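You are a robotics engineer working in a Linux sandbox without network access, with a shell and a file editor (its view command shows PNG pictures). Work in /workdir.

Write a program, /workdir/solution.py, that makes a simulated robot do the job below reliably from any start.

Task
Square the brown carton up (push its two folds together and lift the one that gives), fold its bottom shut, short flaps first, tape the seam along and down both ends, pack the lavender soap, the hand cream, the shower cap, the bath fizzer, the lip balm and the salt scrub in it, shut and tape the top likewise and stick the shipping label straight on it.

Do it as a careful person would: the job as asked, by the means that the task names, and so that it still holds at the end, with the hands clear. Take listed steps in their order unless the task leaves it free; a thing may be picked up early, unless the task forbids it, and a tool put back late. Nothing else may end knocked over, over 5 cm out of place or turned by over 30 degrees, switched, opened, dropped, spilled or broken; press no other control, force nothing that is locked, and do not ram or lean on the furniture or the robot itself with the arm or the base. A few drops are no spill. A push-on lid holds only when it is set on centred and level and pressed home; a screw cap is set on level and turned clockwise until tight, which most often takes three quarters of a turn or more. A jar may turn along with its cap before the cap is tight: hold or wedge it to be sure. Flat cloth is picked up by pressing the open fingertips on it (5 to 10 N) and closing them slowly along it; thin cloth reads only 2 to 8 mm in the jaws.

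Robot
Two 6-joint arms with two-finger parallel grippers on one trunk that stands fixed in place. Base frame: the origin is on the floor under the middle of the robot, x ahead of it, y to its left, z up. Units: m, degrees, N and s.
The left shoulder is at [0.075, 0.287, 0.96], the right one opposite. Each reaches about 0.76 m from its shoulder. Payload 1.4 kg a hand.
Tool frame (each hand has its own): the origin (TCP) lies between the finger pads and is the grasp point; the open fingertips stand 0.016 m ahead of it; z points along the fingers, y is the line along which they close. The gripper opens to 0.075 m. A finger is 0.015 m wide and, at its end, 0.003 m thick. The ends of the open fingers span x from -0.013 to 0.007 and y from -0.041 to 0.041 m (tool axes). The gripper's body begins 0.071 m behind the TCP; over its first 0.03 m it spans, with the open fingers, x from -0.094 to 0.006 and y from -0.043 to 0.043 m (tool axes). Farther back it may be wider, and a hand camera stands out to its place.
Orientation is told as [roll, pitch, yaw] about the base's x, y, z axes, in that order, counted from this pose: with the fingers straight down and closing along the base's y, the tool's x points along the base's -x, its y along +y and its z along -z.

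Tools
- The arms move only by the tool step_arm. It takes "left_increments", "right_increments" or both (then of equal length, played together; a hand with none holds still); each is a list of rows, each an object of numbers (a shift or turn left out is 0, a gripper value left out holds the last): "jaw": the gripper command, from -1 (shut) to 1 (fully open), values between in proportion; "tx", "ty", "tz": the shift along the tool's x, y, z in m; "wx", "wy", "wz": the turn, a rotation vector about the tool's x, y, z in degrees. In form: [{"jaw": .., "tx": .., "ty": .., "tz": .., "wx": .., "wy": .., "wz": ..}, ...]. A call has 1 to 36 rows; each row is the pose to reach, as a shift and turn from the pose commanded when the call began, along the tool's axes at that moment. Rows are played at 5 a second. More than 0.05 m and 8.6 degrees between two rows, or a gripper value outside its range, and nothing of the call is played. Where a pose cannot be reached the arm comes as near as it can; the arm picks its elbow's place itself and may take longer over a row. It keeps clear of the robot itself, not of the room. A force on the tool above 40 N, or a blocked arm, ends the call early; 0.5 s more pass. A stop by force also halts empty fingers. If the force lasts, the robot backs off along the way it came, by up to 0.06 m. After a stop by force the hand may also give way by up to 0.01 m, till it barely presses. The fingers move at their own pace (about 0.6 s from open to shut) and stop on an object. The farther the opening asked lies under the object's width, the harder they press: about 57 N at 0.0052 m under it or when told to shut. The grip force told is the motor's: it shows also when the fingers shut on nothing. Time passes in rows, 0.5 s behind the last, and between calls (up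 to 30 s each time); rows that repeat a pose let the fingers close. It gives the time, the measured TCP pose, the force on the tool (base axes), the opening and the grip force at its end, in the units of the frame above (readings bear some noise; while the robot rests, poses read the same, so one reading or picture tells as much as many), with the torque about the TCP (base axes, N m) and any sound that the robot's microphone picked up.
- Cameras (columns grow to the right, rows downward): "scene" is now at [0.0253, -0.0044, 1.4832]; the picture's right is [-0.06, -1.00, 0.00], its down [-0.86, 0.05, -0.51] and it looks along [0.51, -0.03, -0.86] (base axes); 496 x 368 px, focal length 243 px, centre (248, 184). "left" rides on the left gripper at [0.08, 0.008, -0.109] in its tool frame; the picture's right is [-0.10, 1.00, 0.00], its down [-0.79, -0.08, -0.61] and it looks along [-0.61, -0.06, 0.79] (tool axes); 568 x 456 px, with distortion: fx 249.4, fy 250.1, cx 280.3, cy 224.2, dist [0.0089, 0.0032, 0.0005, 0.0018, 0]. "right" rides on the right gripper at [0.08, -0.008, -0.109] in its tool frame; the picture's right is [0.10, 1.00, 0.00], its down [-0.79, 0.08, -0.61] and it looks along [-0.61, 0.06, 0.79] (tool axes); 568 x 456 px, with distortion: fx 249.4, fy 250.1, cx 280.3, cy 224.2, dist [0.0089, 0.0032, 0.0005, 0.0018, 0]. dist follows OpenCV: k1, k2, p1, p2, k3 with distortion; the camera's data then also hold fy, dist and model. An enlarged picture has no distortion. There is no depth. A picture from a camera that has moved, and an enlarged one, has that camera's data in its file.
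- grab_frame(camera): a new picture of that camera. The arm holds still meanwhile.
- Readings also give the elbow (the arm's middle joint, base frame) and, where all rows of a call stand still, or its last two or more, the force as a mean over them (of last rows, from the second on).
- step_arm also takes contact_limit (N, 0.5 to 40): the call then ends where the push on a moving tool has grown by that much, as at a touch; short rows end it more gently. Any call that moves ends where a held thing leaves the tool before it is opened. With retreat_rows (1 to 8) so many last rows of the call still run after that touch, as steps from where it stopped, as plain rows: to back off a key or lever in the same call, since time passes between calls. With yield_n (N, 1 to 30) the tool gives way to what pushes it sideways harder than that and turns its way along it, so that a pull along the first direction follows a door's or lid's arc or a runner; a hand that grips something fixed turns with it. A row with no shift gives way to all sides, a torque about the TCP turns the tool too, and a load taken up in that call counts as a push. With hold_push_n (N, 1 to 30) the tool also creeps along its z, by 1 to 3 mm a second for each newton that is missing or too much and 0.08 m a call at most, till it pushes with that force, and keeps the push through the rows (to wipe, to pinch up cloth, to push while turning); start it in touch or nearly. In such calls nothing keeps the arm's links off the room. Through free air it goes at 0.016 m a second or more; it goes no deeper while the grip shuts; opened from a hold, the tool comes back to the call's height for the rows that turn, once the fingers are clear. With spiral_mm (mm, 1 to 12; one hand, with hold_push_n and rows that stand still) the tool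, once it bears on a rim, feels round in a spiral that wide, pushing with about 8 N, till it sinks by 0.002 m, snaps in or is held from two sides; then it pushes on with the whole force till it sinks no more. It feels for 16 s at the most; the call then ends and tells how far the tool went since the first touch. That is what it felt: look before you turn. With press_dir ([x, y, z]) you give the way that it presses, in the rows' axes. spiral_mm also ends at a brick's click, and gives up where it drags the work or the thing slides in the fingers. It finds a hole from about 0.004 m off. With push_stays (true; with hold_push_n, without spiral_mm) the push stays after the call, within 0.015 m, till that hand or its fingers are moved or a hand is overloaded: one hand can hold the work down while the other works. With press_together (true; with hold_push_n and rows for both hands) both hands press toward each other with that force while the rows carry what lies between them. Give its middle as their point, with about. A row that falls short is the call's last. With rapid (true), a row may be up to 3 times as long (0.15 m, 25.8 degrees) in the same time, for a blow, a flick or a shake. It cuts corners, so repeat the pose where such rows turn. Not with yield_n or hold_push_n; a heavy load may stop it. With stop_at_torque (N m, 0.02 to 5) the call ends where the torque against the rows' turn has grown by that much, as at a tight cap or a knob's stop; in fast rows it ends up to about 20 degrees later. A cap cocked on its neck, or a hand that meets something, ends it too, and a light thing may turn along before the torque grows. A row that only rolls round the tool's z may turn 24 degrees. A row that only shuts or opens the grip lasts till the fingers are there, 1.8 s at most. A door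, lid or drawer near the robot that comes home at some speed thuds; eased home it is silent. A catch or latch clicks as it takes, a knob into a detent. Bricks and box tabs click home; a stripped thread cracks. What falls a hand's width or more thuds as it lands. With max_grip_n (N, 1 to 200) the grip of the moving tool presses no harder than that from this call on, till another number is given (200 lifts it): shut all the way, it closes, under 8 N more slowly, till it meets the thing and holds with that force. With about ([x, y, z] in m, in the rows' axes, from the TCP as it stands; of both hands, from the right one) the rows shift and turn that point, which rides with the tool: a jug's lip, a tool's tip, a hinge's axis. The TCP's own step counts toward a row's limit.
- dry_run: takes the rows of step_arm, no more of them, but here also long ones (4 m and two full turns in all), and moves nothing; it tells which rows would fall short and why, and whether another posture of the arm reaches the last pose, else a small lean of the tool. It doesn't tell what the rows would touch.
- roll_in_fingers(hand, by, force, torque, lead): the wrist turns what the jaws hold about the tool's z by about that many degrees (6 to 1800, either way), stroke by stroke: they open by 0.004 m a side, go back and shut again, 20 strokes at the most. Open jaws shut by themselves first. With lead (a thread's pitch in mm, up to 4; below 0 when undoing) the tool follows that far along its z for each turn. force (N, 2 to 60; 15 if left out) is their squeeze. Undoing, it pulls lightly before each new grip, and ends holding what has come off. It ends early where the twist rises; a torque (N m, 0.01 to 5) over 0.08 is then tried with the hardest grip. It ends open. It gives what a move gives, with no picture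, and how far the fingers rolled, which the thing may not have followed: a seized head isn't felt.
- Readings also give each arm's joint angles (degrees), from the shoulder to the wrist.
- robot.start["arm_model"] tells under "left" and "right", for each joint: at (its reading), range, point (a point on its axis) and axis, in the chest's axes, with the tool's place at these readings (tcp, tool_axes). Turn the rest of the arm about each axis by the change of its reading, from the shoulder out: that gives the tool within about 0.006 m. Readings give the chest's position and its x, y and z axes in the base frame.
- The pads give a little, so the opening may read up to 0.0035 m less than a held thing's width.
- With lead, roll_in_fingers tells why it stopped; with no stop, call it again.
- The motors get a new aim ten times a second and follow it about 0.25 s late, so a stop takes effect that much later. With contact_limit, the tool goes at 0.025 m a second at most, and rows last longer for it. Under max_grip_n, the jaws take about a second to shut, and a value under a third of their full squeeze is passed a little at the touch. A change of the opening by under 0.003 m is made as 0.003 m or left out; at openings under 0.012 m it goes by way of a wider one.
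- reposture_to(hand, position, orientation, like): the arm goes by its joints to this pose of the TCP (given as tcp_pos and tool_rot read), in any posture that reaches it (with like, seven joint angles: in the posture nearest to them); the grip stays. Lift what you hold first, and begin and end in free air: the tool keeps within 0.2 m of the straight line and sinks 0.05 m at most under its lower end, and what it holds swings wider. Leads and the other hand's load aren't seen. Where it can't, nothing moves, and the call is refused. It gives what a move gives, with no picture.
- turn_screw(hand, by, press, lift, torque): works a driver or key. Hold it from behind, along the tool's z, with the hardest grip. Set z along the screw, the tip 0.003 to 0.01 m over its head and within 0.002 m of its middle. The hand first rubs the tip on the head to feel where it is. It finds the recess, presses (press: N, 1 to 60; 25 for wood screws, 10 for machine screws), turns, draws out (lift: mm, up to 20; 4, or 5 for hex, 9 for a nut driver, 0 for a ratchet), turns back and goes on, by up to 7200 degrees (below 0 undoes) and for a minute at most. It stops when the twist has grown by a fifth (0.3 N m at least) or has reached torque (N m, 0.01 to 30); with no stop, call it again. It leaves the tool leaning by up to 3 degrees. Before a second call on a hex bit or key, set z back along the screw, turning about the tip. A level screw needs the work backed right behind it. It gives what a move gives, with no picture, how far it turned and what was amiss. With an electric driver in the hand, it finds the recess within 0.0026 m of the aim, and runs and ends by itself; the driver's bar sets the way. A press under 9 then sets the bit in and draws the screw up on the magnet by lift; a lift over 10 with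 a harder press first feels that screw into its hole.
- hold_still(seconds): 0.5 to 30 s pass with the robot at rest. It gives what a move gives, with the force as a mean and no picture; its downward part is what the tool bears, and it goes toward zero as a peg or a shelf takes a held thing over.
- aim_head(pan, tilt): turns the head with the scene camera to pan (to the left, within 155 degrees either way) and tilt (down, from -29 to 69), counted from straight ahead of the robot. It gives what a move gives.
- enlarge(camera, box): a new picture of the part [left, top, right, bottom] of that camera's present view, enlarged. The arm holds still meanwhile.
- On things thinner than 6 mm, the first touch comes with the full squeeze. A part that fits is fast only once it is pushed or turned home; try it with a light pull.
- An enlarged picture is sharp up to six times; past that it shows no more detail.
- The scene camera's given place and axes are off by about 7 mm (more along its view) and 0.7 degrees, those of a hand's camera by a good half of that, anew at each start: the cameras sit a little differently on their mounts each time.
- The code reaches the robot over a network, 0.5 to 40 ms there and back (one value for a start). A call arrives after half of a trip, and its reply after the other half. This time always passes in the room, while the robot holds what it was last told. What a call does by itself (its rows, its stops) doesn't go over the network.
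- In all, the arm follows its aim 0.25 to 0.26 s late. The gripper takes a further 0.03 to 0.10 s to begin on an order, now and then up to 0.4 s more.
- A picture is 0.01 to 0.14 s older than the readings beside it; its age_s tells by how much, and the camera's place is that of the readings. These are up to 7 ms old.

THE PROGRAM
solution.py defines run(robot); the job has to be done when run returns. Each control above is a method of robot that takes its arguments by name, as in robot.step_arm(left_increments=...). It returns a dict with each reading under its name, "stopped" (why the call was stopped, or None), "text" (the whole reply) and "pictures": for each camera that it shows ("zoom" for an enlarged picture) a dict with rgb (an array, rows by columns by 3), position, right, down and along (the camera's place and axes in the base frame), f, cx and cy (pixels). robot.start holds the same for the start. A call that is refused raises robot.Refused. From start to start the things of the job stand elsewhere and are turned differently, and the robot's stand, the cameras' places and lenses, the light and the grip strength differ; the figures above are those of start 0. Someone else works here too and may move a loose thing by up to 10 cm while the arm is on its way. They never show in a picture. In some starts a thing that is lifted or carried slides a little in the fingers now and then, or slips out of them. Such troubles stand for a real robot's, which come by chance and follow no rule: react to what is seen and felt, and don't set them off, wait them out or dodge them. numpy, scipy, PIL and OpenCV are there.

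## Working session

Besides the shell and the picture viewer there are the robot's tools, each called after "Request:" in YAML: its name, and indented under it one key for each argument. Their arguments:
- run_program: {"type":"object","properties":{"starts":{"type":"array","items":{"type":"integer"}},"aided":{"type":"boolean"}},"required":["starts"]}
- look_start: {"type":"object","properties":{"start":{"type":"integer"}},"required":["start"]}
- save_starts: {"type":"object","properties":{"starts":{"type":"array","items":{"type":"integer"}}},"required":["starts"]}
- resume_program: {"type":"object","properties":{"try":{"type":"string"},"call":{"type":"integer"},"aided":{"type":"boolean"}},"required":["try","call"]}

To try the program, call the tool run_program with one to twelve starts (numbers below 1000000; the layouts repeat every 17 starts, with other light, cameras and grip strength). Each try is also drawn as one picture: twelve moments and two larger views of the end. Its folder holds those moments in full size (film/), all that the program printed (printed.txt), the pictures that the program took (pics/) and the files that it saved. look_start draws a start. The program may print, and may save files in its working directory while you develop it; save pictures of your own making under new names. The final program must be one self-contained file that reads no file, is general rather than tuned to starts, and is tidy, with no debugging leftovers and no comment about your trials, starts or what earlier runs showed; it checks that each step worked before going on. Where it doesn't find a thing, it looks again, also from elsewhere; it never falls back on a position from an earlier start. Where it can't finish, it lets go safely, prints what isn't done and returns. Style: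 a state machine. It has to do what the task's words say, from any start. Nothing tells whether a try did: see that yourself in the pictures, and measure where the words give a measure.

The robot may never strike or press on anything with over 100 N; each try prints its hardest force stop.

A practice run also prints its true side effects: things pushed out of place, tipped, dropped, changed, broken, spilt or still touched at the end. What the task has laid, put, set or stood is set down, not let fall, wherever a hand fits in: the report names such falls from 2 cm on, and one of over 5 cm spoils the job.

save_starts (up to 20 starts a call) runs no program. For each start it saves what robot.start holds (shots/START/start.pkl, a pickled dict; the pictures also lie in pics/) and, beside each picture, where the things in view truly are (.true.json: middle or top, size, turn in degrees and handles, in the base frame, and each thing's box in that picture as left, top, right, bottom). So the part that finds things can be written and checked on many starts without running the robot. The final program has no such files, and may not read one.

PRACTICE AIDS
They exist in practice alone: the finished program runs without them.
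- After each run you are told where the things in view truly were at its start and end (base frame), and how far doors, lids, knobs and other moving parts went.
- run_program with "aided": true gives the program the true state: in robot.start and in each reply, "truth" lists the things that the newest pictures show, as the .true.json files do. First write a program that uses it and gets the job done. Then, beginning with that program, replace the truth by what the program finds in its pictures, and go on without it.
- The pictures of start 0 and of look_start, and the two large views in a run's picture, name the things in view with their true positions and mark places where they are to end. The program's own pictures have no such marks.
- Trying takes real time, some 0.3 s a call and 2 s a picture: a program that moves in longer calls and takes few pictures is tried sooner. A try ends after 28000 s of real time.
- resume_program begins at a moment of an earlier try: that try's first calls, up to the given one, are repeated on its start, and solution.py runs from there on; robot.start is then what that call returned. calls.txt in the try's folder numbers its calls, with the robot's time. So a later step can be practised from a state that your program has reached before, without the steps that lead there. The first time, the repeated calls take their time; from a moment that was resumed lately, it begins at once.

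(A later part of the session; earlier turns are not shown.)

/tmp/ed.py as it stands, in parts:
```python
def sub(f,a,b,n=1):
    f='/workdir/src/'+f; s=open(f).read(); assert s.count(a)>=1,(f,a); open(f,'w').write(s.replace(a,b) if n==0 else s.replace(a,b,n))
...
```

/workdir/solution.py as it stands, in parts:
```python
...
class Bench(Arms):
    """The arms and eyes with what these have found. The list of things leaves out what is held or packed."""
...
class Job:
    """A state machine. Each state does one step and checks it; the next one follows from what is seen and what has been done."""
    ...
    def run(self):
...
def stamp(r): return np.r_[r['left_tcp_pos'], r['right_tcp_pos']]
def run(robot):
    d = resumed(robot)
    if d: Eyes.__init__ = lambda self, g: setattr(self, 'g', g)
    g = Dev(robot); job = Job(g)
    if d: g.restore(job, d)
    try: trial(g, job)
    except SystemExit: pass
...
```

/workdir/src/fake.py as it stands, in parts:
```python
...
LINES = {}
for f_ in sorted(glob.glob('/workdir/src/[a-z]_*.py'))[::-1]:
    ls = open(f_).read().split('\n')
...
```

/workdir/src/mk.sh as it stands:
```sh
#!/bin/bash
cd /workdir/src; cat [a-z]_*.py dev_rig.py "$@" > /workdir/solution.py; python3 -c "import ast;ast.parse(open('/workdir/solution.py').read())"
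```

```bash
cd /workdir/src; cat e_eyes.py f_fit.py g_shapes.py
```

```text
# ------------------------------------------------------------------- sight

class View:
    """A picture freed of distortion, the camera's pose, and the balls that stand for the arms in it."""

    def __init__(self, picture, T, arms):
        self.T, self.eye, self.arms = T, T[:3, 3], arms
        self.f, self.c = V(picture['f'], picture.get('fy', picture['f'])), V(picture['cx'], picture['cy']) - 0.5
        self.rgb, self.nearest, self.tints = np.ascontiguousarray(picture['rgb'], np.uint8), None, {}
        if 'dist' in picture:
            K = np.array([[self.f[0], 0, self.c[0]], [0, self.f[1], self.c[1]], [0, 0, 1]])
            maps = cv2.initUndistortRectifyMap(K, V(*picture['dist']), None, K, self.rgb.shape[1::-1], cv2.CV_32FC1)
            self.rgb = cv2.remap(self.rgb, *maps, cv2.INTER_CUBIC, borderMode=cv2.BORDER_REPLICATE)

    def pixel(self, P):
        d = (P - self.eye) @ self.T[:3, :3]
        return d[..., :2] / np.maximum(d[..., 2:], 0.01) * self.f + self.c

    def ray(self, uv):
        return np.c_[(uv - self.c) / self.f, np.ones(len(uv))] @ self.T[:3, :3].T

    def shows(self, P, margin=0.007):
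        """Which points lie in the picture and not behind an arm."""
        (O, r), d, uv = self.arms, P - self.eye, self.pixel(P)
        far, apart = np.linalg.norm(d, axis=1, keepdims=True), np.linalg.norm(O - self.eye, axis=1)
        t = d / far @ (O - self.eye).T
        behind = (apart ** 2 - t * t < (r + margin) ** 2) & (t > 0) & (t < far + r) & (apart > r + 0.03)
        return ~behind.any(1) & np.all((uv > 3) & (uv < V(*self.rgb.shape[1::-1]) - 4), 1)

    def edges(self):
        """For twelve directions, at twice the picture's size: the distance to the nearest edge that runs so, in eighths of a pixel."""
        if self.nearest is None:
            fine = cv2.resize(np.log(self.rgb.astype(np.float32) + 25), None, fx=2, fy=2, interpolation=cv2.INTER_CUBIC)
            fine = cv2.GaussianBlur(fine, (0, 0), 1.5)
            dx, dy = (cv2.Sobel(fine, -1, *d) / 4 for d in ((1, 0), (0, 1)))
            a, b = (cv2.GaussianBlur(m.mean(2), (0, 0), 1) for m in (dx * dx - dy * dy, 2 * dx * dy))
            steep, across = np.hypot(a, b) ** 0.5, np.arctan2(b, a) / 2
            least = max(0.011, 2.2 * np.median(steep))
            edge = cv2.Canny(*((steep * f(across) * 2e4).astype(np.int16) for f in (np.cos, np.sin)), least * 2e4, least * 3.5e4, L2gradient=True) > 0
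            maps = [cv2.distanceTransform(1 - (edge & (np.abs(wrap(np.degrees(across) + 90 - 15 * k, 180)) < 16)).astype(np.uint8), cv2.DIST_L2, 5) for k in range(12)]
            self.nearest = np.minimum(np.array(maps) * 4, 255).astype(np.uint8)
        return self.nearest

    def match(self, P, along, blur):
        """How well points on edges that run along given directions agree with the picture; blur is in metres."""
        nearest, uv = self.edges(), self.pixel(P)
        d = self.pixel(P + 0.002 * along) - uv
        k = np.rint(np.arctan2(d[..., 1], d[..., 0]) * 12 / np.pi).astype(int)
        u, v = (np.clip((uv[..., i] * 2 + 1).astype(int), 0, nearest.shape[2 - i] - 1) for i in (0, 1))
        width = max(1.2, blur * self.f[0] / np.linalg.norm(P.reshape(-1, 3)[::17].mean(0) - self.eye))
        bell = np.exp(-0.5 * (np.arange(256) / 8 / min(width, 14)) ** 2)
        return bell[nearest[k % 12, v, u]] - 0.4 * bell[nearest[(k + 6) % 12, v, u]]

    def tinted(self, P, paint, blur):
        """How much the picture has of a paint (hue, least saturation) round the points."""
        key = paint, max(1, round(blur * self.f[0] / np.linalg.norm(P.reshape(-1, 3)[0] - self.eye)))
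        if key not in self.tints:
            hue, saturation, light = cv2.cvtColor(self.rgb.astype(np.float32), cv2.COLOR_RGB2HSV).transpose(2, 0, 1)
            tint = np.clip((saturation - paint[1]) / 0.1, 0, 1) * np.exp(-(wrap(hue - paint[0]) / 24) ** 4) * (light > 35)
            self.tints[key] = cv2.GaussianBlur(tint, (0, 0), key[1])
        u, v = np.moveaxis(np.clip(self.pixel(P) + 0.5, 0, V(*self.rgb.shape[1::-1]) - 1).astype(int), -1, 0)
        return self.tints[key][v, u]

    def colour(self, P):
        u, v = np.clip(self.pixel(P) + 0.5, 0, V(*self.rgb.shape[1::-1]) - 1).astype(int).T
        return cv2.blur(self.rgb, (5, 5))[v, u] + 1.0

    def features(self):
        keys, signs = cv2.SIFT_create(1500, contrastThreshold=0.02).detectAndCompute(cv2.cvtColor(self.rgb, cv2.COLOR_RGB2GRAY), None)
        uv = np.array([k.pt for k in keys]) - 0.25
        ok = self.shows(self.eye + 3 * self.ray(uv), 0.012)
        return (uv[ok] - self.c) / self.f, np.sqrt(signs[ok] / signs[ok].sum(1, keepdims=True))


def given_pose(picture):
    R = np.column_stack([picture['right'], picture['down'], picture['along']])
    return pose(picture['position'], Rotation.from_matrix(R).as_matrix())


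def nudge(v):
    return pose(v[:3], Rotation.from_rotvec(v[3:]).as_matrix())


def differ(A, B):
    """Shifts and turns from the poses B to the poses A."""
    return np.c_[A[:, :3, 3] - B[:, :3, 3], rotvec(A[:, :3, :3] @ B[:, :3, :3].transpose(0, 2, 1))].ravel()


def find_tracks(found, P, slack):
    """Spots that show in three pictures or more: for each sighting its picture, its spot and its direction.

    The camera poses P may be off by the slack (radians)."""
    rays = [np.c_[xy, np.ones(len(xy))] @ T[:3, :3].T for (xy, _), T in zip(found, P)]
    rays = [(u / np.linalg.norm(u, axis=1, keepdims=True)).astype(np.float32) for u in rays]
    first, pairs = np.cumsum([0] + [len(u) for u in rays]), []
    for i, j in zip(*np.triu_indices(len(P), 1)):
        base = (P[j, :3, 3] - P[i, :3, 3]).astype(np.float32)
        if base.any():
            across = np.cross(base, rays[i])
            off = np.abs(across / np.linalg.norm(across, axis=1, keepdims=True) @ rays[j].T)
            possible = (off < slack) & (rays[j] @ base < (rays[i] @ base)[:, None] + slack * np.linalg.norm(base))
        else:
            possible = rays[i] @ rays[j].T > np.cos(0.004)
        alike = found[i][1] @ found[j][1].T * possible
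        a, b = np.arange(len(alike)), alike.argmax(1)
        best, mutual = alike[a, b], alike.argmax(0)[b] == a
        alike[a, b] = 0
        ok = np.flatnonzero(mutual & (1 - best < 0.55 * (1 - np.maximum(alike.max(1), 0.84))))
        if slack > 0.05:
            agree = cv2.findEssentialMat(found[i][0][ok], found[j][0][b[ok]], np.eye(3), cv2.RANSAC, 0.99, 0.004, 300)[1] if len(ok) >= 12 else None
            ok = ok[agree[:, 0] > 0] if agree is not None and agree.sum() >= 12 else ok[:0]
        if len(ok) >= 4:
            pairs.append(np.c_[first[i] + ok, first[j] + b[ok]])
    if len(pairs) < len(P):
        raise Trouble('the pictures have too little in common')
    pairs = np.concatenate(pairs)
    spot = connected_components(sparse.coo_matrix((np.ones(len(pairs)), pairs.T), (first[-1],) * 2), directed=False)[1]
    picture = np.repeat(np.arange(len(P)), np.diff(first))
    count, distinct = np.bincount(spot), np.bincount(np.unique(np.c_[spot, picture], axis=0)[:, 0])
    ok = ((count >= 3) & (count <= distinct * 1.2))[spot]
    return picture[ok], np.unique(spot[ok], return_inverse=True)[1], np.concatenate([xy for xy, _ in found])[ok]


def triangulate(P, spot, xy):
    ray = np.einsum('nij,nj->ni', P[:, :3, :3], np.c_[xy, np.ones(len(xy))])
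    ray /= np.linalg.norm(ray, axis=1, keepdims=True)
    across = 1.0001 * np.eye(3) - ray[:, :, None] * ray[:, None]
    A, b = np.zeros((spot.max() + 1, 3, 3)), np.zeros((spot.max() + 1, 3, 1))
    np.add.at(A, spot, across)
    np.add.at(b, spot, across @ P[:, :3, 3:] + 1e-4 * ray[..., None])
    return np.linalg.solve(A, b)[..., 0]


def adjust(model, x, spread, tolerances, camera, spot, xy):
    """Bundle adjustment: the errors x, of the given spread, for which the camera poses model(x) explain the sightings."""
    P, play = model(x), V(*[0.0008] * 3, *[0.0025] * 3)
    J = np.array([differ(model(x + 1e-4 * e), P) / 1e-4 for e in np.eye(len(x))]).T

    def spread_out(D, index):
        return sparse.bsr_matrix((D, index, np.arange(len(D) + 1))).tocsr()

    for k, tolerance in enumerate(tolerances):
        if k in (0, 3, 6, 9):
            points = triangulate(P[camera], spot, xy)
        R, d = P[camera, :3, :3], points[spot] - P[camera, :3, 3]
        q = np.einsum('nji,nj->ni', R, d)
        depth = np.maximum(q[:, 2:], 0.03)
        miss = np.linalg.norm(q[:, :2] / depth - xy, axis=1) * 250
        w = 400 / tolerance * (q[:, 2] > 0.03) / np.hypot(1, miss / tolerance)
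        D = np.concatenate([np.tile(np.eye(2), (len(q), 1, 1)), -(q[:, :2] / depth)[..., None]], 2) * (w / depth[:, 0])[:, None, None]
        D, r = D @ R.transpose(0, 2, 1), ((q[:, :2] / depth - xy) * w[:, None]).ravel()
        A, B = spread_out(np.concatenate([-D, np.cross(D, d[:, None])], 2), camera), spread_out(D, spot)
        A.resize(len(r), 6 * len(P))
        H = np.eye(3) * (30 / (np.linalg.norm(points - V(0.4, 0, 0.9), axis=1) + 0.3) ** 2)[:, None, None]
        np.add.at(H, spot, D.transpose(0, 2, 1) @ D)
        loose = differ(P, model(x)).reshape(-1, 6)
        tie = np.diag((play ** -2 / (1 + ((loose / play) ** 2).sum(1, keepdims=True) / 25)).ravel())
        H, W, e = spread_out(np.linalg.inv(H), np.arange(len(H))), A.T @ B, tie @ loose.ravel()
        normal = np.block([[(A.T @ A - W @ H @ W.T).toarray() + tie, -tie @ J], [-J.T @ tie, J.T @ tie @ J + np.diag(spread ** -2)]])
        step = -np.linalg.solve(normal, np.r_[A.T @ r - W @ (H @ (B.T @ r)) + e, x / spread ** 2 - J.T @ e])
        moves, x = step[:-len(x)], x + step[-len(x):]
        points -= (H @ (B.T @ r + W.T @ moves)).reshape(-1, 3)
        P = np.array([pose(T[:3, 3] + v[:3], nudge(v)[:3, :3] @ T[:3, :3]) for T, v in zip(P, moves.reshape(-1, 6))])
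    log('   adjust', len(xy), 'median', np.median(miss).round(2), np.bincount(camera[miss < 1]), 'rest', (differ(P, model(x)).reshape(-1, 6).std(0) * 1000).round(1), mm(np.abs(loose[:, 3:]).max(1)))  # dev
    if np.mean(miss < 1) < 0.5:
        raise Trouble('the pictures do not agree with one another')
    return x


# Postures, far apart, from which a hand's camera sees the table, and the order in which each arm takes them.
TOUR = V((50, -4, 80, 74, 117, 102), (28, 46, 53, 64, 99, 102), (24, -7, 165, -48, 94, 96), (53, -35, 111, 41, 132, -48),
         (10, 7, 155, -52, 82, -89), (-52, 15, 82, 41, 27, -86), (-8, 20, 94, 69, 30, -70), (54, 40, 79, 59, 160, -97),
         (44, 8, 61, 73, 76, 19), (-8, 3, 143, 12, 22, 97), (-91, -1, 128, 76, 22, 89), (-44, 15, 133, 71, 26, 21))
ORDER = {'left': range(12), 'right': (9, 11, 10, 1, 2, 0, 8, 5, 4, 3, 7, 6)}
ON_TABLE = [block(pose(), (0.1, -1, 0.6), (1.2, 1, 0.83)), block(pose(), (0.64, -1, 0.6), (1.2, 1, 1.05))]


class Eyes:
    """The three cameras. The head keeps still, so that what is found out about its pose stays true."""

    def __init__(self, g):
        self.g, self.mount = g, {}
        g.call('aim_head', pan=0, tilt=55)
        picture = g.call('grab_frame', camera='scene')['pictures']['scene']
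        self.whole = View(picture, given_pose(picture), self.arms())

    def arms(self, bare=None):
        return tuple(np.concatenate(parts) for parts in zip(*[self.g.body(h, h != bare) for h in HANDS]))

    def head(self, point, radius):
        """An enlarged picture of what lies within the radius of a point."""
        whole, size = self.whole, V(*self.whole.rgb.shape[1::-1])
        half = size / 2 * np.clip(2 * radius * whole.f[0] / ((point - whole.eye) @ whole.T[:3, 2]) / size[1], 0.2, 1)
        middle = np.clip(whole.pixel(point), half, size - half)
        picture = self.g.call('enlarge', camera='scene', box=[int(v) for v in (*(middle - half), *(middle + half))])['pictures']['zoom']
        return View(picture, whole.T, self.arms())

    def hand(self, h):
        picture = self.g.call('grab_frame', camera=h)['pictures'][h]
        mount = self.mount.setdefault(h, inv(self.g.read(h)) @ given_pose(picture))
        return View(picture, self.g.tcp(h) @ mount, self.arms(h))

    def calibrate(self):
        """Finds how far the joints' readings and the cameras' given poses are off, from pictures of the room."""
        g, shots = self.g, []
        for h in HANDS:
            g.travel(h, PARK[h], ON_TABLE)
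        views = [self.head(V(0.5, 0, TABLE), 1)] + [self.head(V(x, y, TABLE), 0.24) for x, y in ((0.42, 0.4), (0.45, -0.3), (0.72, 0))]
        for k in range(len(TOUR)):
            g.swing({h: [ik(h, g.aim[h])[0], TOUR[ORDER[h][k]]] for h in HANDS}, rest=1)
            views += [self.hand(h) for h in HANDS]
            shots += [(h, g.joints(h)) for h in HANDS]
        g.swing({h: [ik(h, g.aim[h])[0], ik(h, PARK[h])[0]] for h in HANDS})
        pickle.dump(([v.__dict__ for v in views], shots, self.mount), open('cal.pkl', 'wb'))  # dev
        self.solve(views, shots)

    def solve(self, views, shots):
        """The readings of a tool's place hold where it points down in the middle of its reach; that anchors the result."""
        usual = {h: ik(h, pose([0.4, 0.25 * s, 0.85], DOWN))[0] for h, s in SIDE.items()}

        def arm(h, errors):
            zero = np.degrees(errors[:6])
            shift = (fk(h, usual[h]) - fk(h, usual[h] + zero + FLEX * weight(h, usual[h])))[:3, 3] + 0.002 * Z + errors[12:]
            return shift, zero, self.mount[h] @ nudge(errors[6:12])

        def model(x):
            arms = {h: arm(h, errors) for h, errors in zip(HANDS, x[6:].reshape(2, -1))}
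            return np.array([self.whole.T @ nudge(x[:6])] + [shifted(fk(h, q + arms[h][1]), arms[h][0]) @ arms[h][2] for h, q in shots])

        spread = V(*[0.012] * 3, *[0.015] * 3, *([0.015, 0.01, 0.01, 0.05, 0.04, 0.06] + [0.005] * 3 + [0.008] * 3 + [0.001] * 3) * 2)
        found, x = [view.features() for view in views], 0 * spread
        camera = np.maximum(np.arange(len(views)) - (len(views) - len(shots) - 1), 0)
        for slack, tolerances in ((0.2, np.geomspace(20, 1, 12)), (0.016, np.geomspace(2, 0.6, 12))):
            picture, spot, xy = find_tracks(found, model(x)[camera], slack)
            x = adjust(model, x, spread, tolerances, camera[picture], spot, xy)
        self.whole.T = model(x)[0]
        self.whole.eye = self.whole.T[:3, 3]
        for h, errors in zip(HANDS, x[6:].reshape(2, -1)):
            shift, zero, self.mount[h] = arm(h, errors)
            self.g.correct(h, shift, zero)
        log('   calib head', mm(x[:3]), np.degrees(x[3:6]).round(2), *[f'{h} {mm(SHIFT[h])} {ZERO[h].round(2)} {mm(x[12 + 15 * k:15 + 15 * k])} {mm(x[18 + 15 * k:21 + 15 * k])}' for k, h in enumerate(HANDS)])  # dev


class Solid:
    """A box or an upright cylinder between two corners: points on its edges, the edges' directions, and its faces."""

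    def __init__(self, lo, hi, round=False, step=0.009, frame=np.eye(4)):
        middle, half, self.box = (V(*lo) + V(*hi)) / 2, (V(*hi) - V(*lo)) / 2, (frame, lo, hi)
        if round:
            a = np.linspace(0, 360, int(6.3 * half[0] / step) + 6, endpoint=False)
            out = np.c_[cos(a), sin(a), 0 * a]
            P, D = np.r_[out + Z, out - Z], np.tile(np.cross(Z, out), (2, 1))
            N = np.r_[out, [Z, -Z]]
        else:
            counts = np.rint(2 * half / step).astype(int)
            rows = [(np.roll([(2 * i + 1) / n - 1, a, b], k), np.eye(3)[k]) for k, n in enumerate(counts) for i in range(n) for a in (-1, 1) for b in (-1, 1)]
            (P, D), N = np.array(rows).transpose(1, 0, 2), np.r_[np.eye(3), -np.eye(3)]
        self.points, self.along, self.normals = at(frame, middle + P * half), D @ frame[:3, :3].T, N @ frame[:3, :3].T
        self.offsets = self.normals @ at(frame, middle) + np.linalg.norm(N * half, axis=1) - 0.0006

    def above(self, z):
        """Leaves out the edges up to a height."""
        self.points, self.along = (a[self.points[:, 2] > z] for a in (self.points, self.along))
        return self

    def hides(self, eye, P):
        """Which points lie in or behind it."""
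        gap_to_face, rate = self.offsets - self.normals @ eye, (P - eye) @ self.normals.T + 1e-12
        enter = np.where(rate < 0, gap_to_face / rate, 0).max(1)
        return enter < np.minimum(np.where(rate > 0, gap_to_face / rate, 1).min(1), 1)


class Plate(Solid):
    """A level sheet with a convex outline, given anticlockwise."""

    def __init__(self, outline, low, high):
        A = np.c_[outline, np.full(len(outline), low)]
        B = np.roll(A, -1, 0)
        runs = [np.linspace(a, b, 2 + int(np.linalg.norm(b - a) / 0.005))[1:-1] for a, b in zip(A, B)]
        along, self.box = np.array([unit(d) for d in B - A]), (np.eye(4), A.min(0), (*A.max(0)[:2], high))
        self.points, self.along = np.concatenate(runs), np.repeat(along, [len(run) for run in runs], 0)
        self.normals = np.r_[np.cross(along, Z), [Z, -Z]]
        self.offsets = np.r_[(self.normals[:-2] * A).sum(1), high, -low] - 0.0006


SHELF = Solid((-0.08, -0.425, 0.85), (0.157, 0.425, 0.895))     # the plate that the arms stand on


class Shape:
    """A thing made of solids. Its measures begin with x, y and heading; frames(x) places the solids for rows x of them,
    unless they stand together in the frame that lies at base from there.

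    Its size is about its radius; the paint, if it has a telling one, is a hue and the least saturation."""

    def __init__(self, solids, size, paint=None, frames=None, base=np.eye(4)):
        self.solids, self.size, self.paint = solids, size, paint
        self.frames = frames or (lambda x: np.repeat((flat(*x.T[:3], TABLE + x[:, 3:].sum(1)) @ base)[:, None], len(solids), 1))
        self.count = sum(len(s.points) for s in solids)

    def points(self, x, keep=None):
        parts = np.split(np.ones(self.count, bool) if keep is None else keep, np.cumsum([len(s.points) for s in self.solids])[:-1])
        frames = self.frames(x).transpose(1, 0, 3, 2)
        return (np.concatenate([s.points[k] @ F[:, :3, :3] + F[:, 3:, :3] for s, k, F in zip(self.solids, parts, frames)], 1),
                np.concatenate([s.along[k] @ F[:, :3, :3] for s, k, F in zip(self.solids, parts, frames)], 1))

    def middle(self, x):
        return self.points(x[None])[0][0].mean(0)

    def blocks(self, x):
        return [block(F @ s.box[0], *s.box[1:]) for s, F in zip(self.solids, self.frames(x[None])[0])]

    def hides(self, x, eye, P):
        return np.any([s.hides(at(inv(F), eye), at(inv(F), P)) for s, F in zip(self.solids, self.frames(x[None])[0])], 0)

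    def visible(self, view, x, others=()):
        """The points that show past the arms and the other things; with None for these, all that face the camera."""
        P = self.points(x[None])[0][0]
        keep = ~np.any([shape.hides(y, view.eye, P) for shape, y in [(self, x), *(others or ())]], 0)
        if others is not None:
            keep[keep] = view.shows(P[keep]) & ~SHELF.hides(view.eye, P[keep])
        return keep

    def agreement(self, view, rows, keep, blur):
        P, along = self.points(rows, keep)
        edges = view.match(P, along, blur).mean(1)
        if self.paint is None:
            return edges
        return 0.75 * edges + 0.5 * np.minimum(view.tinted(P + 0.15 * (P.mean(1, keepdims=True) - P), self.paint, blur).mean(1), 0.5)

    def scores(self, views, rows, x, blur, others=(), most=400):
        """For rows of measures near x: the sum of the agreement of the points that show; and how many these are."""
        total, count = np.zeros(len(rows)), 0
        for view in views:
            keep = self.visible(view, x, others)
            shown = keep.sum()
            if shown:
                keep[np.random.default_rng(0).permutation(np.flatnonzero(keep))[most:]] = False
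                total += shown * np.concatenate([self.agreement(view, rows[k:k + 500], keep, blur) for k in range(0, len(rows), 500)])
            count += shown
        return total, count

    def rate(self, views, x, others=()):
        """How much speaks for the measures x, their mean agreement with the pictures, and the number of points that show."""
        total, count = self.scores(views, x[None], x, 0.0012, others, self.count)
        return total[0] - 0.15 * count, total[0] / max(count, 1), count

    def refine(self, views, x, spread, others=(), blur=0.006):
        """Draws measures round x again and again, each time closer about the best ones."""
        rng, centre, width = np.random.default_rng(0), x, spread
        for blur in np.geomspace(blur, 0.001, 9):
            rows = x + width * rng.normal(size=(60 + 25 * np.count_nonzero(spread), len(x)))
            total, count = self.scores(views, rows, x, blur, others, 300)
            total -= 0.15 * (((rows - centre) / (spread + 1e-9)) ** 2).sum(1)
            best = rows[np.argsort(-total)[:len(rows) // 12]]
            x, width = best.mean(0), 0.7 * best.std(0) + 0.35 * width
        return x

    def search(self, views, x, reach, spread=(), others=(), tries=4):
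        """The best fit within the reach (x, y, heading) of x; the spread is that of its further measures."""
        step = 0.012 * min(1, self.size / 0.06) * V(1, 1, 70 / self.size)
        xs, ys, turns = (np.arange(-int(r / s), int(r / s) + 1) * s for r, s in zip(reach, step))
        moves, middle = np.stack(np.meshgrid(xs, ys, 0), -1).reshape(-1, 3), self.middle(x)
        if self.paint and len(moves) > 200:
            moves = moves[np.argsort(-sum(view.tinted(middle + moves, self.paint, self.size / 2) for view in views))[:200]]
        groups, wide = [], max(reach[:2]) > 0.05
        for group in np.array_split(turns, 1 + int(reach[2] / 15)):
            rows = x + np.pad((moves[:, None] + group[:, None] * Z).reshape(-1, 3), ((0, 0), (0, len(x) - 3)))
            total, count = self.scores(views, rows, np.r_[x[:2], x[2] + group.mean(), x[3:]], step[0] / 2, None if wide else others, 130)
            groups.append((rows, total / max(count, 1)))
        (rows, total), found = map(np.concatenate, zip(*groups)), []
        for _ in range(min(tries, len(rows))):
            best = rows[total.argmax()]
            total[np.all(np.abs(rows - best)[:, :3] < 1.6 * step, 1)] = -np.inf
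            found.append(self.refine(views, best, np.r_[0.6 * step * (V(*reach) > 0), spread, np.zeros(len(x))][:len(x)], others, step[0] / 2))
        return max(found, key=lambda y: self.rate(views, y, others)[0])


LYING, STANDING, SIDEWAYS, UPRIGHT = range(4)


def carton_frames(way, x):
    """Frames of the walls and flaps. The measures: x, y, heading, the angle between the walls, the four flaps at the upper
    (or near) end, and the four at the other. A lying carton's frame is in the middle of its lowest wall."""
    angle, zero = x[:, 3], np.zeros(len(x))
    side = HALF[1] * cos(angle), HALF[1] * sin(angle)
    if way == LYING:
        B = flat(zero, -side[0], 0, CARD + side[1]) @ pose(R=np.column_stack([Y, -Z, -X]))
    else:
        B = {STANDING: pose(Z * (WALL / 2 + FLAP)), SIDEWAYS: pose(Z * (HALF[0] + CARD), spin(1, 90)), UPRIGHT: pose(Z * (RIM - WALL / 2))}[way]
    walls = [flat(HALF[0], 0, angle - 90, 0), flat(*side, 90, 0), flat(-HALF[0], 0, angle + 90, 0), flat(-side[0], -side[1], 270, 0)]
    walls = (flat(*x.T[:3]) @ B)[:, None] @ np.stack(walls, 1)
    hinges = np.tile(np.eye(4), (len(x), 8, 1, 1))
    hinges[:, :, :3, :3] = np.repeat([np.eye(3), spin(0, 180)], 4, 0) @ spin(1, -x[:, 4:])
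    hinges[:, :, 0, 3], hinges[:, :, 2, 3] = CARD / 2, np.outer([1, -1], [SHORT_WALL / 2, WALL / 2] * 2).ravel()
    return np.concatenate([walls, np.tile(walls, (1, 2, 1, 1)) @ hinges], 1)


SHORT_WALL = 0.094
SHUT_BELOW = V(90, 0, 0, 0, 0, 90, 90, 90, 90)
PANELS = [Solid((0, -w, -h / 2), (CARD, w, h / 2), step=0.011) for w, h in [(HALF[1], SHORT_WALL), (HALF[0], WALL)] * 2]
PANELS += [Solid((-CARD / 2, -w, 0), (CARD / 2, w, FLAP), step=0.011).above(0.001) for w in [HALF[1] - 0.004, HALF[0] - 0.0005] * 4]
CARTON = [Shape(PANELS, 0.22 if way == LYING else 0.15, frames=lambda x, way=way: carton_frames(way, x)) for way in range(4)]
FOOT = Solid((-0.115, -0.08, 0), (0.115, 0.08, 0.075), step=0.025).points     # the part of a standing carton that may meet other things

# The gun's frame lies in the middle of its roller, with x from the handle to the nose and y toward the roll; its measures
# tell where the roll is. It is kept on its side plate, and may come to lie with that up.
ROLLER, ROLL, GUN_HALF = 0.012, V(-0.1035, 0.0595, 0), 0.029
HANDLE = Solid((-0.292, 0.0225, -0.014), (-0.163, 0.0415, 0.015), step=0.005)
GUN_PARTS = [Solid((-0.157, 0.006, -0.024), (-0.05, 0.113, 0.0245), True, 0.006), Solid((-0.1415, 0.0215, -0.026), (-0.0655, 0.0975, 0.026), True, 0.006),
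             HANDLE, Solid((-0.0115, -0.0115, -0.025), (0.0115, 0.0115, 0.025), True, 0.006)]
SIDE_PLATE = Plate([(0.002, 0.005), (-0.075, 0.074), (-0.178, 0.072), (-0.178, 0.017), (-0.003, -0.002)], -GUN_HALF, -0.026)
GUN = Shape(GUN_PARTS, 0.2, (355, 0.28), base=pose(GUN_HALF * Z - ROLL))
TAPE_ROLL = Shape(GUN_PARTS[:2], 0.06, (355, 0.28), base=pose(GUN_HALF * Z - ROLL))
GUN_OVER = Shape(GUN_PARTS + [SIDE_PLATE], 0.2, base=pose(GUN_HALF * Z, spin(0, 180)) @ pose(-ROLL))
FEEDER = Shape([Solid((-0.023, -0.059, 0), (0.082, 0.059, 0.074)), Solid((-0.0575, -0.0385, 0.075), (0.057, 0.0385, 0.0765), step=0.006)], 0.08)
BARE_FEEDER = Shape(FEEDER.solids[:1], 0.08)
TRAY = Shape([Solid((-0.11, -0.135, 0), (0.11, 0.135, 0.01))], 0.15)
TRAY_FLOOR = 0.004
LEAFLET = Shape([Solid((0, -0.21, 0), (0.002, 0.21, 0.297), step=0.012, frame=pose(R=spin(1, 30)))], 0.2)




def propped(height, x):
    """Frames of a solid with its middle at a height. The measures: x, y, heading, how much higher it lies, and its two tilts."""
    return (flat(*x.T[:3], TABLE + height + np.maximum(x[:, 3], -TRAY_FLOOR)) @ pose(np.zeros((len(x), 3)), spin(0, x[:, 4]) @ spin(1, x[:, 5])))[:, None]
```

```bash
cd /workdir; cp -r src src_093; cp dev/ed.py /tmp/ed.py; cat /tmp/ed.py; cat src/fake.py; cat src/all.sh
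cat > /workdir/src/fin.py <<'EOF'
import glob, re, sys, ast
text = '\n\n\n'.join(''.join(l for l in open(f) if not l.rstrip().endswith('# dev')).strip('\n') for f in sorted(glob.glob('/workdir/src/[a-z]_*.py')))
text = re.sub(r'\n{4,}', '\n\n\n', text) + '\n\n\ndef run(robot):\n    Job(Bench(robot)).run()\n'
ast.parse(text)
open(sys.argv[1] if len(sys.argv) > 1 else '/workdir/solution.py', 'w').write(text)
EOF
python3 src/fin.py /tmp/final.py; wc /tmp/final.py; awk '{n=length($0); if(n>120)a++; if(n>130)b++; if(n>140)c++; if(n>150)d++} END{print a,b,c,d}' /tmp/final.py; which black autopep8 yapf ruff pycodestyle; python3 --version
```

```text
def sub(f,a,b,n=1):
    f='/workdir/src/'+f; s=open(f).read(); assert s.count(a)>=1,(f,a); open(f,'w').write(s.replace(a,b) if n==0 else s.replace(a,b,n))
def between(f,a,b,new):
    f='/workdir/src/'+f; s=open(f).read(); i=s.index(a); j=s.index(b,i+1) if b else len(s); open(f,'w').write(s[:i]+new+s[j:])
exec(open('/workdir/src/lib.py').read())
LAY = pickle.load(open('/workdir/dev/lay2.pkl', 'rb'))
import re
LINES = {}
for f_ in sorted(glob.glob('/workdir/src/[a-z]_*.py'))[::-1]:
    ls = open(f_).read().split('\n')
    for n_ in re.findall(r'def (\w+)', '\n'.join(ls)): LINES[n_] = lambda n, ls=ls: ls[n - 1].strip()[2:42] if n <= len(ls) else ''
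class FakeRobot:
    class Refused(Exception): pass
    start = {'t': 0}
class Fake(Dev):
    snaps = False
    def __init__(self, k, verbose=False):
        self.w = dict.fromkeys(HANDS, .075); self.P = dict(PARK); self.notes = []; self.state = ''; self.k = k; self.t = 0
        Eyes.__init__ = lambda s, g: None; Dev.__init__(self, FakeRobot); self.sent = dict(PARK); self.aim = dict(PARK)
        L = LAY[k]; self.carton.x[:3] = L['carton'][:3]
        for t, n in ((self.gun, 'gun'), (self.feeder, 'feeder'), (self.tray, 'tray'), (self.leaflet, 'leaflet')): t.x = V(*L[n][:3])
        self.gun.x = spot_of(flat(*self.gun.x) @ pose(ROLL))
        G = pickle.load(open('/workdir/dev/goods.pkl', 'rb'))[k]
        for t in self.goods: t.x = V(*G[t.name], 0, 0, 0)
        self.things = self.everything() + self.goods; self.edge = V(np.clip(L['leaflet'][0] - .58, .19, .27), self.gun.x[1] + .075, TRAY.points(self.tray.x[None])[0][0, :, 1].min())
        for t in self.things: t.lost = False
        self.eyes.mount = {h: pose([.08, .008 * s, -.109], axes([-.61, -.06 * s, .79], x=V(-.1 * s, 1, 0))) for h, s in SIDE.items()}; self.eyes.hand = lambda h: log('   cam', mm(at(inv(self.carton.frame), (self.P[h] @ self.eyes.mount[h])[:3, 3])))
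    def read(self, h): return self.P[h]
    def tcp(self, h): return self.P[h]
    def joints(self, h): return ik(h, self.P[h])[0]
    def command(self, h, T): return T
    def learn(self, *a): pass
    def width(self, h): return self.w[h]
    def force(self, h): return self.push[h]
    def look(self, thing, hand=None, hidden=False): thing.before = []
    def enter(self, job, state):
        self.flush(); self.state = state + ('^' if self.carton.way == UPRIGHT else ''); self.worst = {}; log('==', self.state, brief(self.carton.x))
        if state in self.stop_at: raise SystemExit
    def flush(self):
        if self.state:
            bad = [f'{k} {v[0]:.0f}@{v[1]}' for k, v in self.worst.items() if v[0] < {'room': 3, 'clear': 4, 'apart': 15}[k.split()[1]]]
            if bad: self.notes.append(f'{self.state}: ' + ', '.join(bad))
    def show(self, *a, **k): pass
    def touch(self, h, way, force=3, step=0): self.P[h] = self.aim[h] = self.sent[h] = shifted(self.aim[h], Z * max(way[2] * .75, TABLE - tip_of(self.aim[h])[2])); return False
    def send(self, rows, width, options):
        f = sys._getframe(1)
        while f.f_code.co_name in ('send', 'move', '<genexpr>', 'follow', 'swing', 'grip', 'settle', 'roll', 'hover', 'press', 'land', 'step_down'): f = f.f_back
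        where = f'{f.f_code.co_name}:{f.f_back.f_code.co_name}' if f.f_code.co_name == 'travel' else f.f_code.co_name
        for h in width:
            self.w[h] = width[h] or {'pinch': .0035, 'stand_up': .0035, 'grip_gun': .018, 'pick': self.goods and self.goods[0].size[1]}.get(where, 0)
        self.t += .5 + .2 * len(next(iter(rows.values())))
        for h, R in rows.items(): self.P[h] = self.sent[h] = self.aim[h] = R[-1][0]
        for h, R in rows.items():
            Q, room = ik(h, np.array([T for T, _ in R])); b = balls(h, Q, np.r_[hand_balls(self.w[h]), self.load[h].balls])
            but = [self.carton] + {'take_gun': [self.gun], 'grip_gun': [self.gun], 'put_back': [self.gun], 'pick': self.goods[:1] + [self.tray], 'peel_label': [self.feeder]}.get(where, [])
            vals = [('room', room.min(), ''), ('apart', 1000 * clearance(*b, [], self.body(OTHER[h])).min() if len(rows) == 1 else 1000 * clearance(b[0][-1:], b[1], [], self.body(OTHER[h])).min(), '')]
            vals += [('clear', 1000 * clearance(*b, t.blocks()).min(), '/' + t.name) for t in self.things if t not in but] + [('clear', 1000 * clearance(*b, FIXED[:3]).min(), '/robot')]
            for n, v, tag in vals: self.worst[h[0] + ' ' + n] = min(self.worst.get(h[0] + ' ' + n, (99, '')), (v, where + tag + ' «' + LINES.get(f.f_code.co_name, lambda n: '')(f.f_lineno) + '»'))
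        self.heard += 'rip' + 'snap' * ('whole' in f.f_locals)
        if self.load['left'].mass > .4 and 'left' in rows: self.high = max(getattr(self, 'high', 0), max(at(T, self.load['left'].middle)[2] for T, _ in rows['left']))
def tape_holds(g):
    S = g.carton.frame; g.look_from('left', at(S, (.1135, 0, g.carton.rim - .014)), S[:3, :3] @ V(-1, 0, -0.7), 0.2); return True
def gun_seat(g): return np.eye(4)
def find_label(g, F, reach): return F if reach[2] > 10 else None
def dry(k, verbose=False, stop=()):
    global log
    log = print if verbose else lambda *a: LOG.append(' '.join(map(str, a))); LOG.clear()
    g = Fake(k); g.stop_at = stop; job = Job(g); job.done |= {'calibrate', 'survey'}; job.gun_home = g.gun.x; t0 = time.time()
    try: job.run()
    except SystemExit: pass
    g.flush(); places = [l for l in LOG if l.startswith(('== square', '== overbend', '== far_flap', '== pack', 'TROUBLE'))]
    print(f'--- {k} robot {g.t:.0f}s cpu {time.time() - t0:.0f}s high {getattr(g, "high", 0):.2f}', *dict.fromkeys(' '.join(l.split()[1:5]) if l[0] == '=' else l for l in places), sep=' | ')
    for n in dict.fromkeys(g.notes): print('   ', n)
    return g
LOG = []
if os.environ.get('DOUBT'):
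    cs_ = crease_short
    def crease_short(g, which, goal, doubt): cs_(g, which, goal, 5)
if __name__ == '__main__':
    for k in sys.argv[1].split(','): dry(int(k), 'v' in sys.argv[2:], sys.argv[2:])
#!/bin/bash
cd /workdir/src; export OMP_NUM_THREADS=1 OPENBLAS_NUM_THREADS=1
(timeout 570 python3 fake.py ${1:-0,1,2,3,4,5,6,7} $3 > /tmp/a.txt 2>&1 &  timeout 570 python3 fake.py ${2:-8,9,10,11,12,13,14,15,16} $3 > /tmp/b.txt 2>&1; wait); cat /tmp/a.txt /tmp/b.txt | grep -v -E 'job is done|^Trouble' | sed -e 's/«[^»]*»//g' -e 's/ robot [0-9]*s cpu [0-9]*s//' | cut -c1-200
  2645  18484 134418 /tmp/final.py
176 91 39 15
Python 3.13.15which: no black in (/usr/local/sbin:/usr/local/bin:/usr/sbin:/usr/bin:/sbin:/bin)
which: no autopep8 in (/usr/local/sbin:/usr/local/bin:/usr/sbin:/usr/bin:/sbin:/bin)
which: no yapf in (/usr/local/sbin:/usr/local/bin:/usr/sbin:/usr/bin:/sbin:/bin)
which: no ruff in (/usr/local/sbin:/usr/local/bin:/usr/sbin:/usr/bin:/sbin:/bin)
which: no pycodestyle in (/usr/local/sbin:/usr/local/bin:/usr/sbin:/usr/bin:/sbin:/bin)
```

```bash
cd /workdir/src; grep -nE '^.{141,}$' [a-z]_*.py | grep -v '# dev$' | cut -c1-220
```

```text
a_geo.py:144:GUARDED = V((-0.052, 0, -0.103), (-0.021, 0, -0.043))     # the robot keeps these points of a tool 6.5 cm from the plate that the arms stand on
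b_plan.py:74:        return np.linalg.norm(np.diff(P, axis=0), axis=1) @ (0.3 + P[1:, 2] - TABLE) + 0.001 * np.linalg.norm(np.diff(Q, axis=0) * scale, axis=1).sum()
c_arms.py:77:        torque = jacobian(h, q, at(T, load.point))[:3].T @ (self.push[h] + self.drag[h]) + 9.81 * load.mass * jacobian(h, q, at(T, load.middle))[2]
e_eyes.py:39:            edge = cv2.Canny(*((steep * f(across) * 2e4).astype(np.int16) for f in (np.cos, np.sin)), least * 2e4, least * 3.5e4, L2gradient=True) > 0
e_eyes.py:40:            maps = [cv2.distanceTransform(1 - (edge & (np.abs(wrap(np.degrees(across) + 90 - 15 * k, 180)) < 16)).astype(np.uint8), cv2.DIST_L2, 5) for k in range(12)]
e_eyes.py:110:            agree = cv2.findEssentialMat(found[i][0][ok], found[j][0][b[ok]], np.eye(3), cv2.RANSAC, 0.99, 0.004, 300)[1] if len(ok) >= 12 else None
f_fit.py:13:            rows = [(np.roll([(2 * i + 1) / n - 1, a, b], k), np.eye(3)[k]) for k, n in enumerate(counts) for i in range(n) for a in (-1, 1) for b in (-1, 1)]
f_fit.py:131:            found.append(self.refine(views, best, np.r_[0.6 * step * (V(*reach) > 0), spread, np.zeros(len(x))][:len(x)], others, step[0] / 2))
g_shapes.py:12:        B = {STANDING: pose(Z * (WALL / 2 + FLAP)), SIDEWAYS: pose(Z * (HALF[0] + CARD), spin(1, 90)), UPRIGHT: pose(Z * (RIM - WALL / 2))}[way]
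g_shapes.py:32:GUN_PARTS = [Solid((-0.157, 0.006, -0.024), (-0.05, 0.113, 0.0245), True, 0.006), Solid((-0.1415, 0.0215, -0.026), (-0.0655, 0.0975, 0.026), True, 0.006),
g_shapes.py:38:FEEDER = Shape([Solid((-0.023, -0.059, 0), (0.082, 0.059, 0.074)), Solid((-0.0575, -0.0385, 0.075), (0.057, 0.0385, 0.0765), step=0.006)], 0.08)
g_shapes.py:49:    return (flat(*x.T[:3], TABLE + height + np.maximum(x[:, 3], -TRAY_FLOOR)) @ pose(np.zeros((len(x), 3)), spin(0, x[:, 4]) @ spin(1, x[:, 5])))[:, None]
h_bench.py:114:        shapes = [Shape([solid], long / 2 + 0.005, paint, partial(propped, TRAY_FLOOR + s[2] / 2)) for solid, (s, _) in zip(solids, self.lies)]
h_bench.py:245:            if (self.fit(thing, views[1:] + [self.close_up(thing)], (0.025, 0.025, 8), 3) or 0) > thing.sure - 0.1 - 0.05 * min(k, 2) and len(views) >= thing.looks:
h_bench.py:257:        best = choose(self, h, options, [ON_TABLE + self.carton.blocks()], other=self.body(OTHER[h]), cost=cost, hand=hand_balls(self.width(h)))
i_square.py:16:    folds, xs = np.array([HALF[0] * Y, -HALF[0] * Y, corner(angle), corner(angle) + 2 * HALF[0] * Y]), np.linspace(-1, 1, 9) * (WALL / 2 + FLAP)
i_square.py:54:             ('right', [pose(corner(78) + V(-WALL / 2 - FLAP, HALF[0], 0)) @ on_flap('right', -0.02, side, -1, -0.02, 48) for side in (10, 30)], hand_balls(0.056))]
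i_square.py:87:        options = [[F @ tip(spot - y * Y, spin(2, SIDE[h] * about_z) @ leaning(-SIDE[h] * lean, 8)) for F in way] for y, about_z, lean in keys]
i_square.py:89:        above, *paths[h] = options[choose(g, h, options, cost=V(*[y + abs(about_z) / 400 + abs(25 - lean) / 150 for y, about_z, lean in keys]))]
i_square.py:154:    options = [[C @ tip([0, HALF[0] + y, z], leaning(-42, pitch)) for y, z in ((0.025, 0.03), (0.015, 0.008), (0.005, 0.008), (0.03, 0.03), (0.06, 0.09), (0.12, 0.14))]
i_square.py:188:    ways = {slope: [lifted(blend(start @ pose(R=spin(1, slope)), end, s)) for s in np.linspace(0, 1, 7)] + [end] for slope in (26, 34, 42, 50, 57)}
i_square.py:189:    keys = [(spot, side, slope, flip) for spot in (-0.04, -0.02, 0, 0.02) for side in range(-10, 41, 10) for slope in ways for flip in (1, -1)]
i_square.py:190:    options = [[start @ on_flap(h, spot, side, flip, depth, slope) for depth in (-0.02, 0.022)] + [E @ on_flap(h, spot, side, flip) for E in ways[slope]]
j_flaps.py:6:    return ends[choose(g, h, [[blend(T, E, 0.5), E] for E in ends], width=0.035, other=g.body(OTHER[h]), cost=np.abs(np.linspace(-0.3, 0.3, 13)))]
j_flaps.py:14:    holds = np.array([F @ tip([CARD / 2, x, FLAP - 0.025], spin(1, lean / 4) @ spin(0, slope) @ spin(2, flip) @ DOWN) for x, slope, flip in keys])
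j_flaps.py:68:SHORT = {-22: 0, -12: 0, -3: 1, 5: 4, 13: 5, 22: 5, 32: 5, 45: 4, 60: 3, 75: 3, 90: 3, 105: 3, 119: 3, 131: 3}   # a short flap's angles and forces
j_flaps.py:190:    path = plan_edge(g, 'right', RIGHT, (0.05, 0.065, 0.08), swept('left', [bar(S, rim, up) for up in (-0.008, 0.01)], hand_balls(0)), [None] * 4)
j_flaps.py:199:        options = [[shifted(bar(S, rim, up, 8 + lean * up / 0.12, 0.022 + y * (up / 0.12) ** 2), -back * up * S[:3, 0]) for up in (0.01, 0.04, 0.08, 0.12)]
k_gun.py:3:GUN_BALLS = np.array([(0, 0, z, 0.016) for z in (-0.015, 0.015)] + [(-0.04, 0.025, 0, 0.03)] + [(x, 0.032, 0, 0.02) for x in (-0.21, -0.245, -0.275)]
k_gun.py:76:    grips, cost = [handle_grip(*key, shape is GUN_OVER) for key in keys], V(*[abs(along + 0.235) * 4 + abs(lean) / 100 for along, _, lean in keys])
k_gun.py:88:    ok = np.argsort(-np.min([ik(giver, F @ held)[1], ik(giver, F @ held @ back)[1], ik(taker, F @ G)[1], ik(taker, F @ G @ back)[1]], 0))[:150]
k_gun.py:92:    best = (np.minimum(free, merits(g, taker, (F @ G)[:, None], hand=hand, but=g.gun)) + 20 * np.minimum(apart, 0.03) - 0.5 * F[:, 2, 0]).argmax()
k_tape.py:12:    return np.array([gun_pose(S, x, rim + z, tilt) for x, z, tilt in ((-0.145, -LEG, 0), (-0.11, 0.02, 0), (0.13, -LEG, 62), (0.16, -LEG, 33))])
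l_flip.py:42:    return max(((min(clasps(g, h, flat(*rows[k]), flat(*rows[k]), 90, 3)[1] for h in HANDS) - costs[k], k, flat(*rows[k])) for k in np.argsort(costs)[:12]))[2]
m_pack.py:24:        return crowding(g, g.carton, F, FOOT, tools, 0.025, 0.03) + 8 * lack(distance_to_goods(F, goods), 0.06) + (((rows - near) / (0.2, 0.2, 50)) ** 2).sum(1)
m_pack.py:32:    walls = [block(S @ flat(0, 0, 90 * k, 0), (HALF[k % 2], -0.09 - 0.03 * (k % 2), 0), (HALF[k % 2] + 0.02, 0.09 + 0.03 * (k % 2), RIM + FLAP)) for k in range(4)]
n_label.py:79:    options = [[P @ tip([x, 0, 0], spin(2, way) @ leaning(0, pitch)) for x in (0.045, 0.015, -0.015, -0.05)] for way in (0, -20, -40) for pitch in (20, 30, 40)]
o_job.py:8:             'ready_gun': 'laying the tape gun ready', 'near_flap': 'folding the first short flap', 'far_flap': 'folding the second short flap',
o_job.py:27:        wanted |= {'ready_gun': UPRIGHT not in carton.taped and not gun_lies_at(g, self.gun_spot), 'tip_over': carton.way == STANDING and carton.taped,
```

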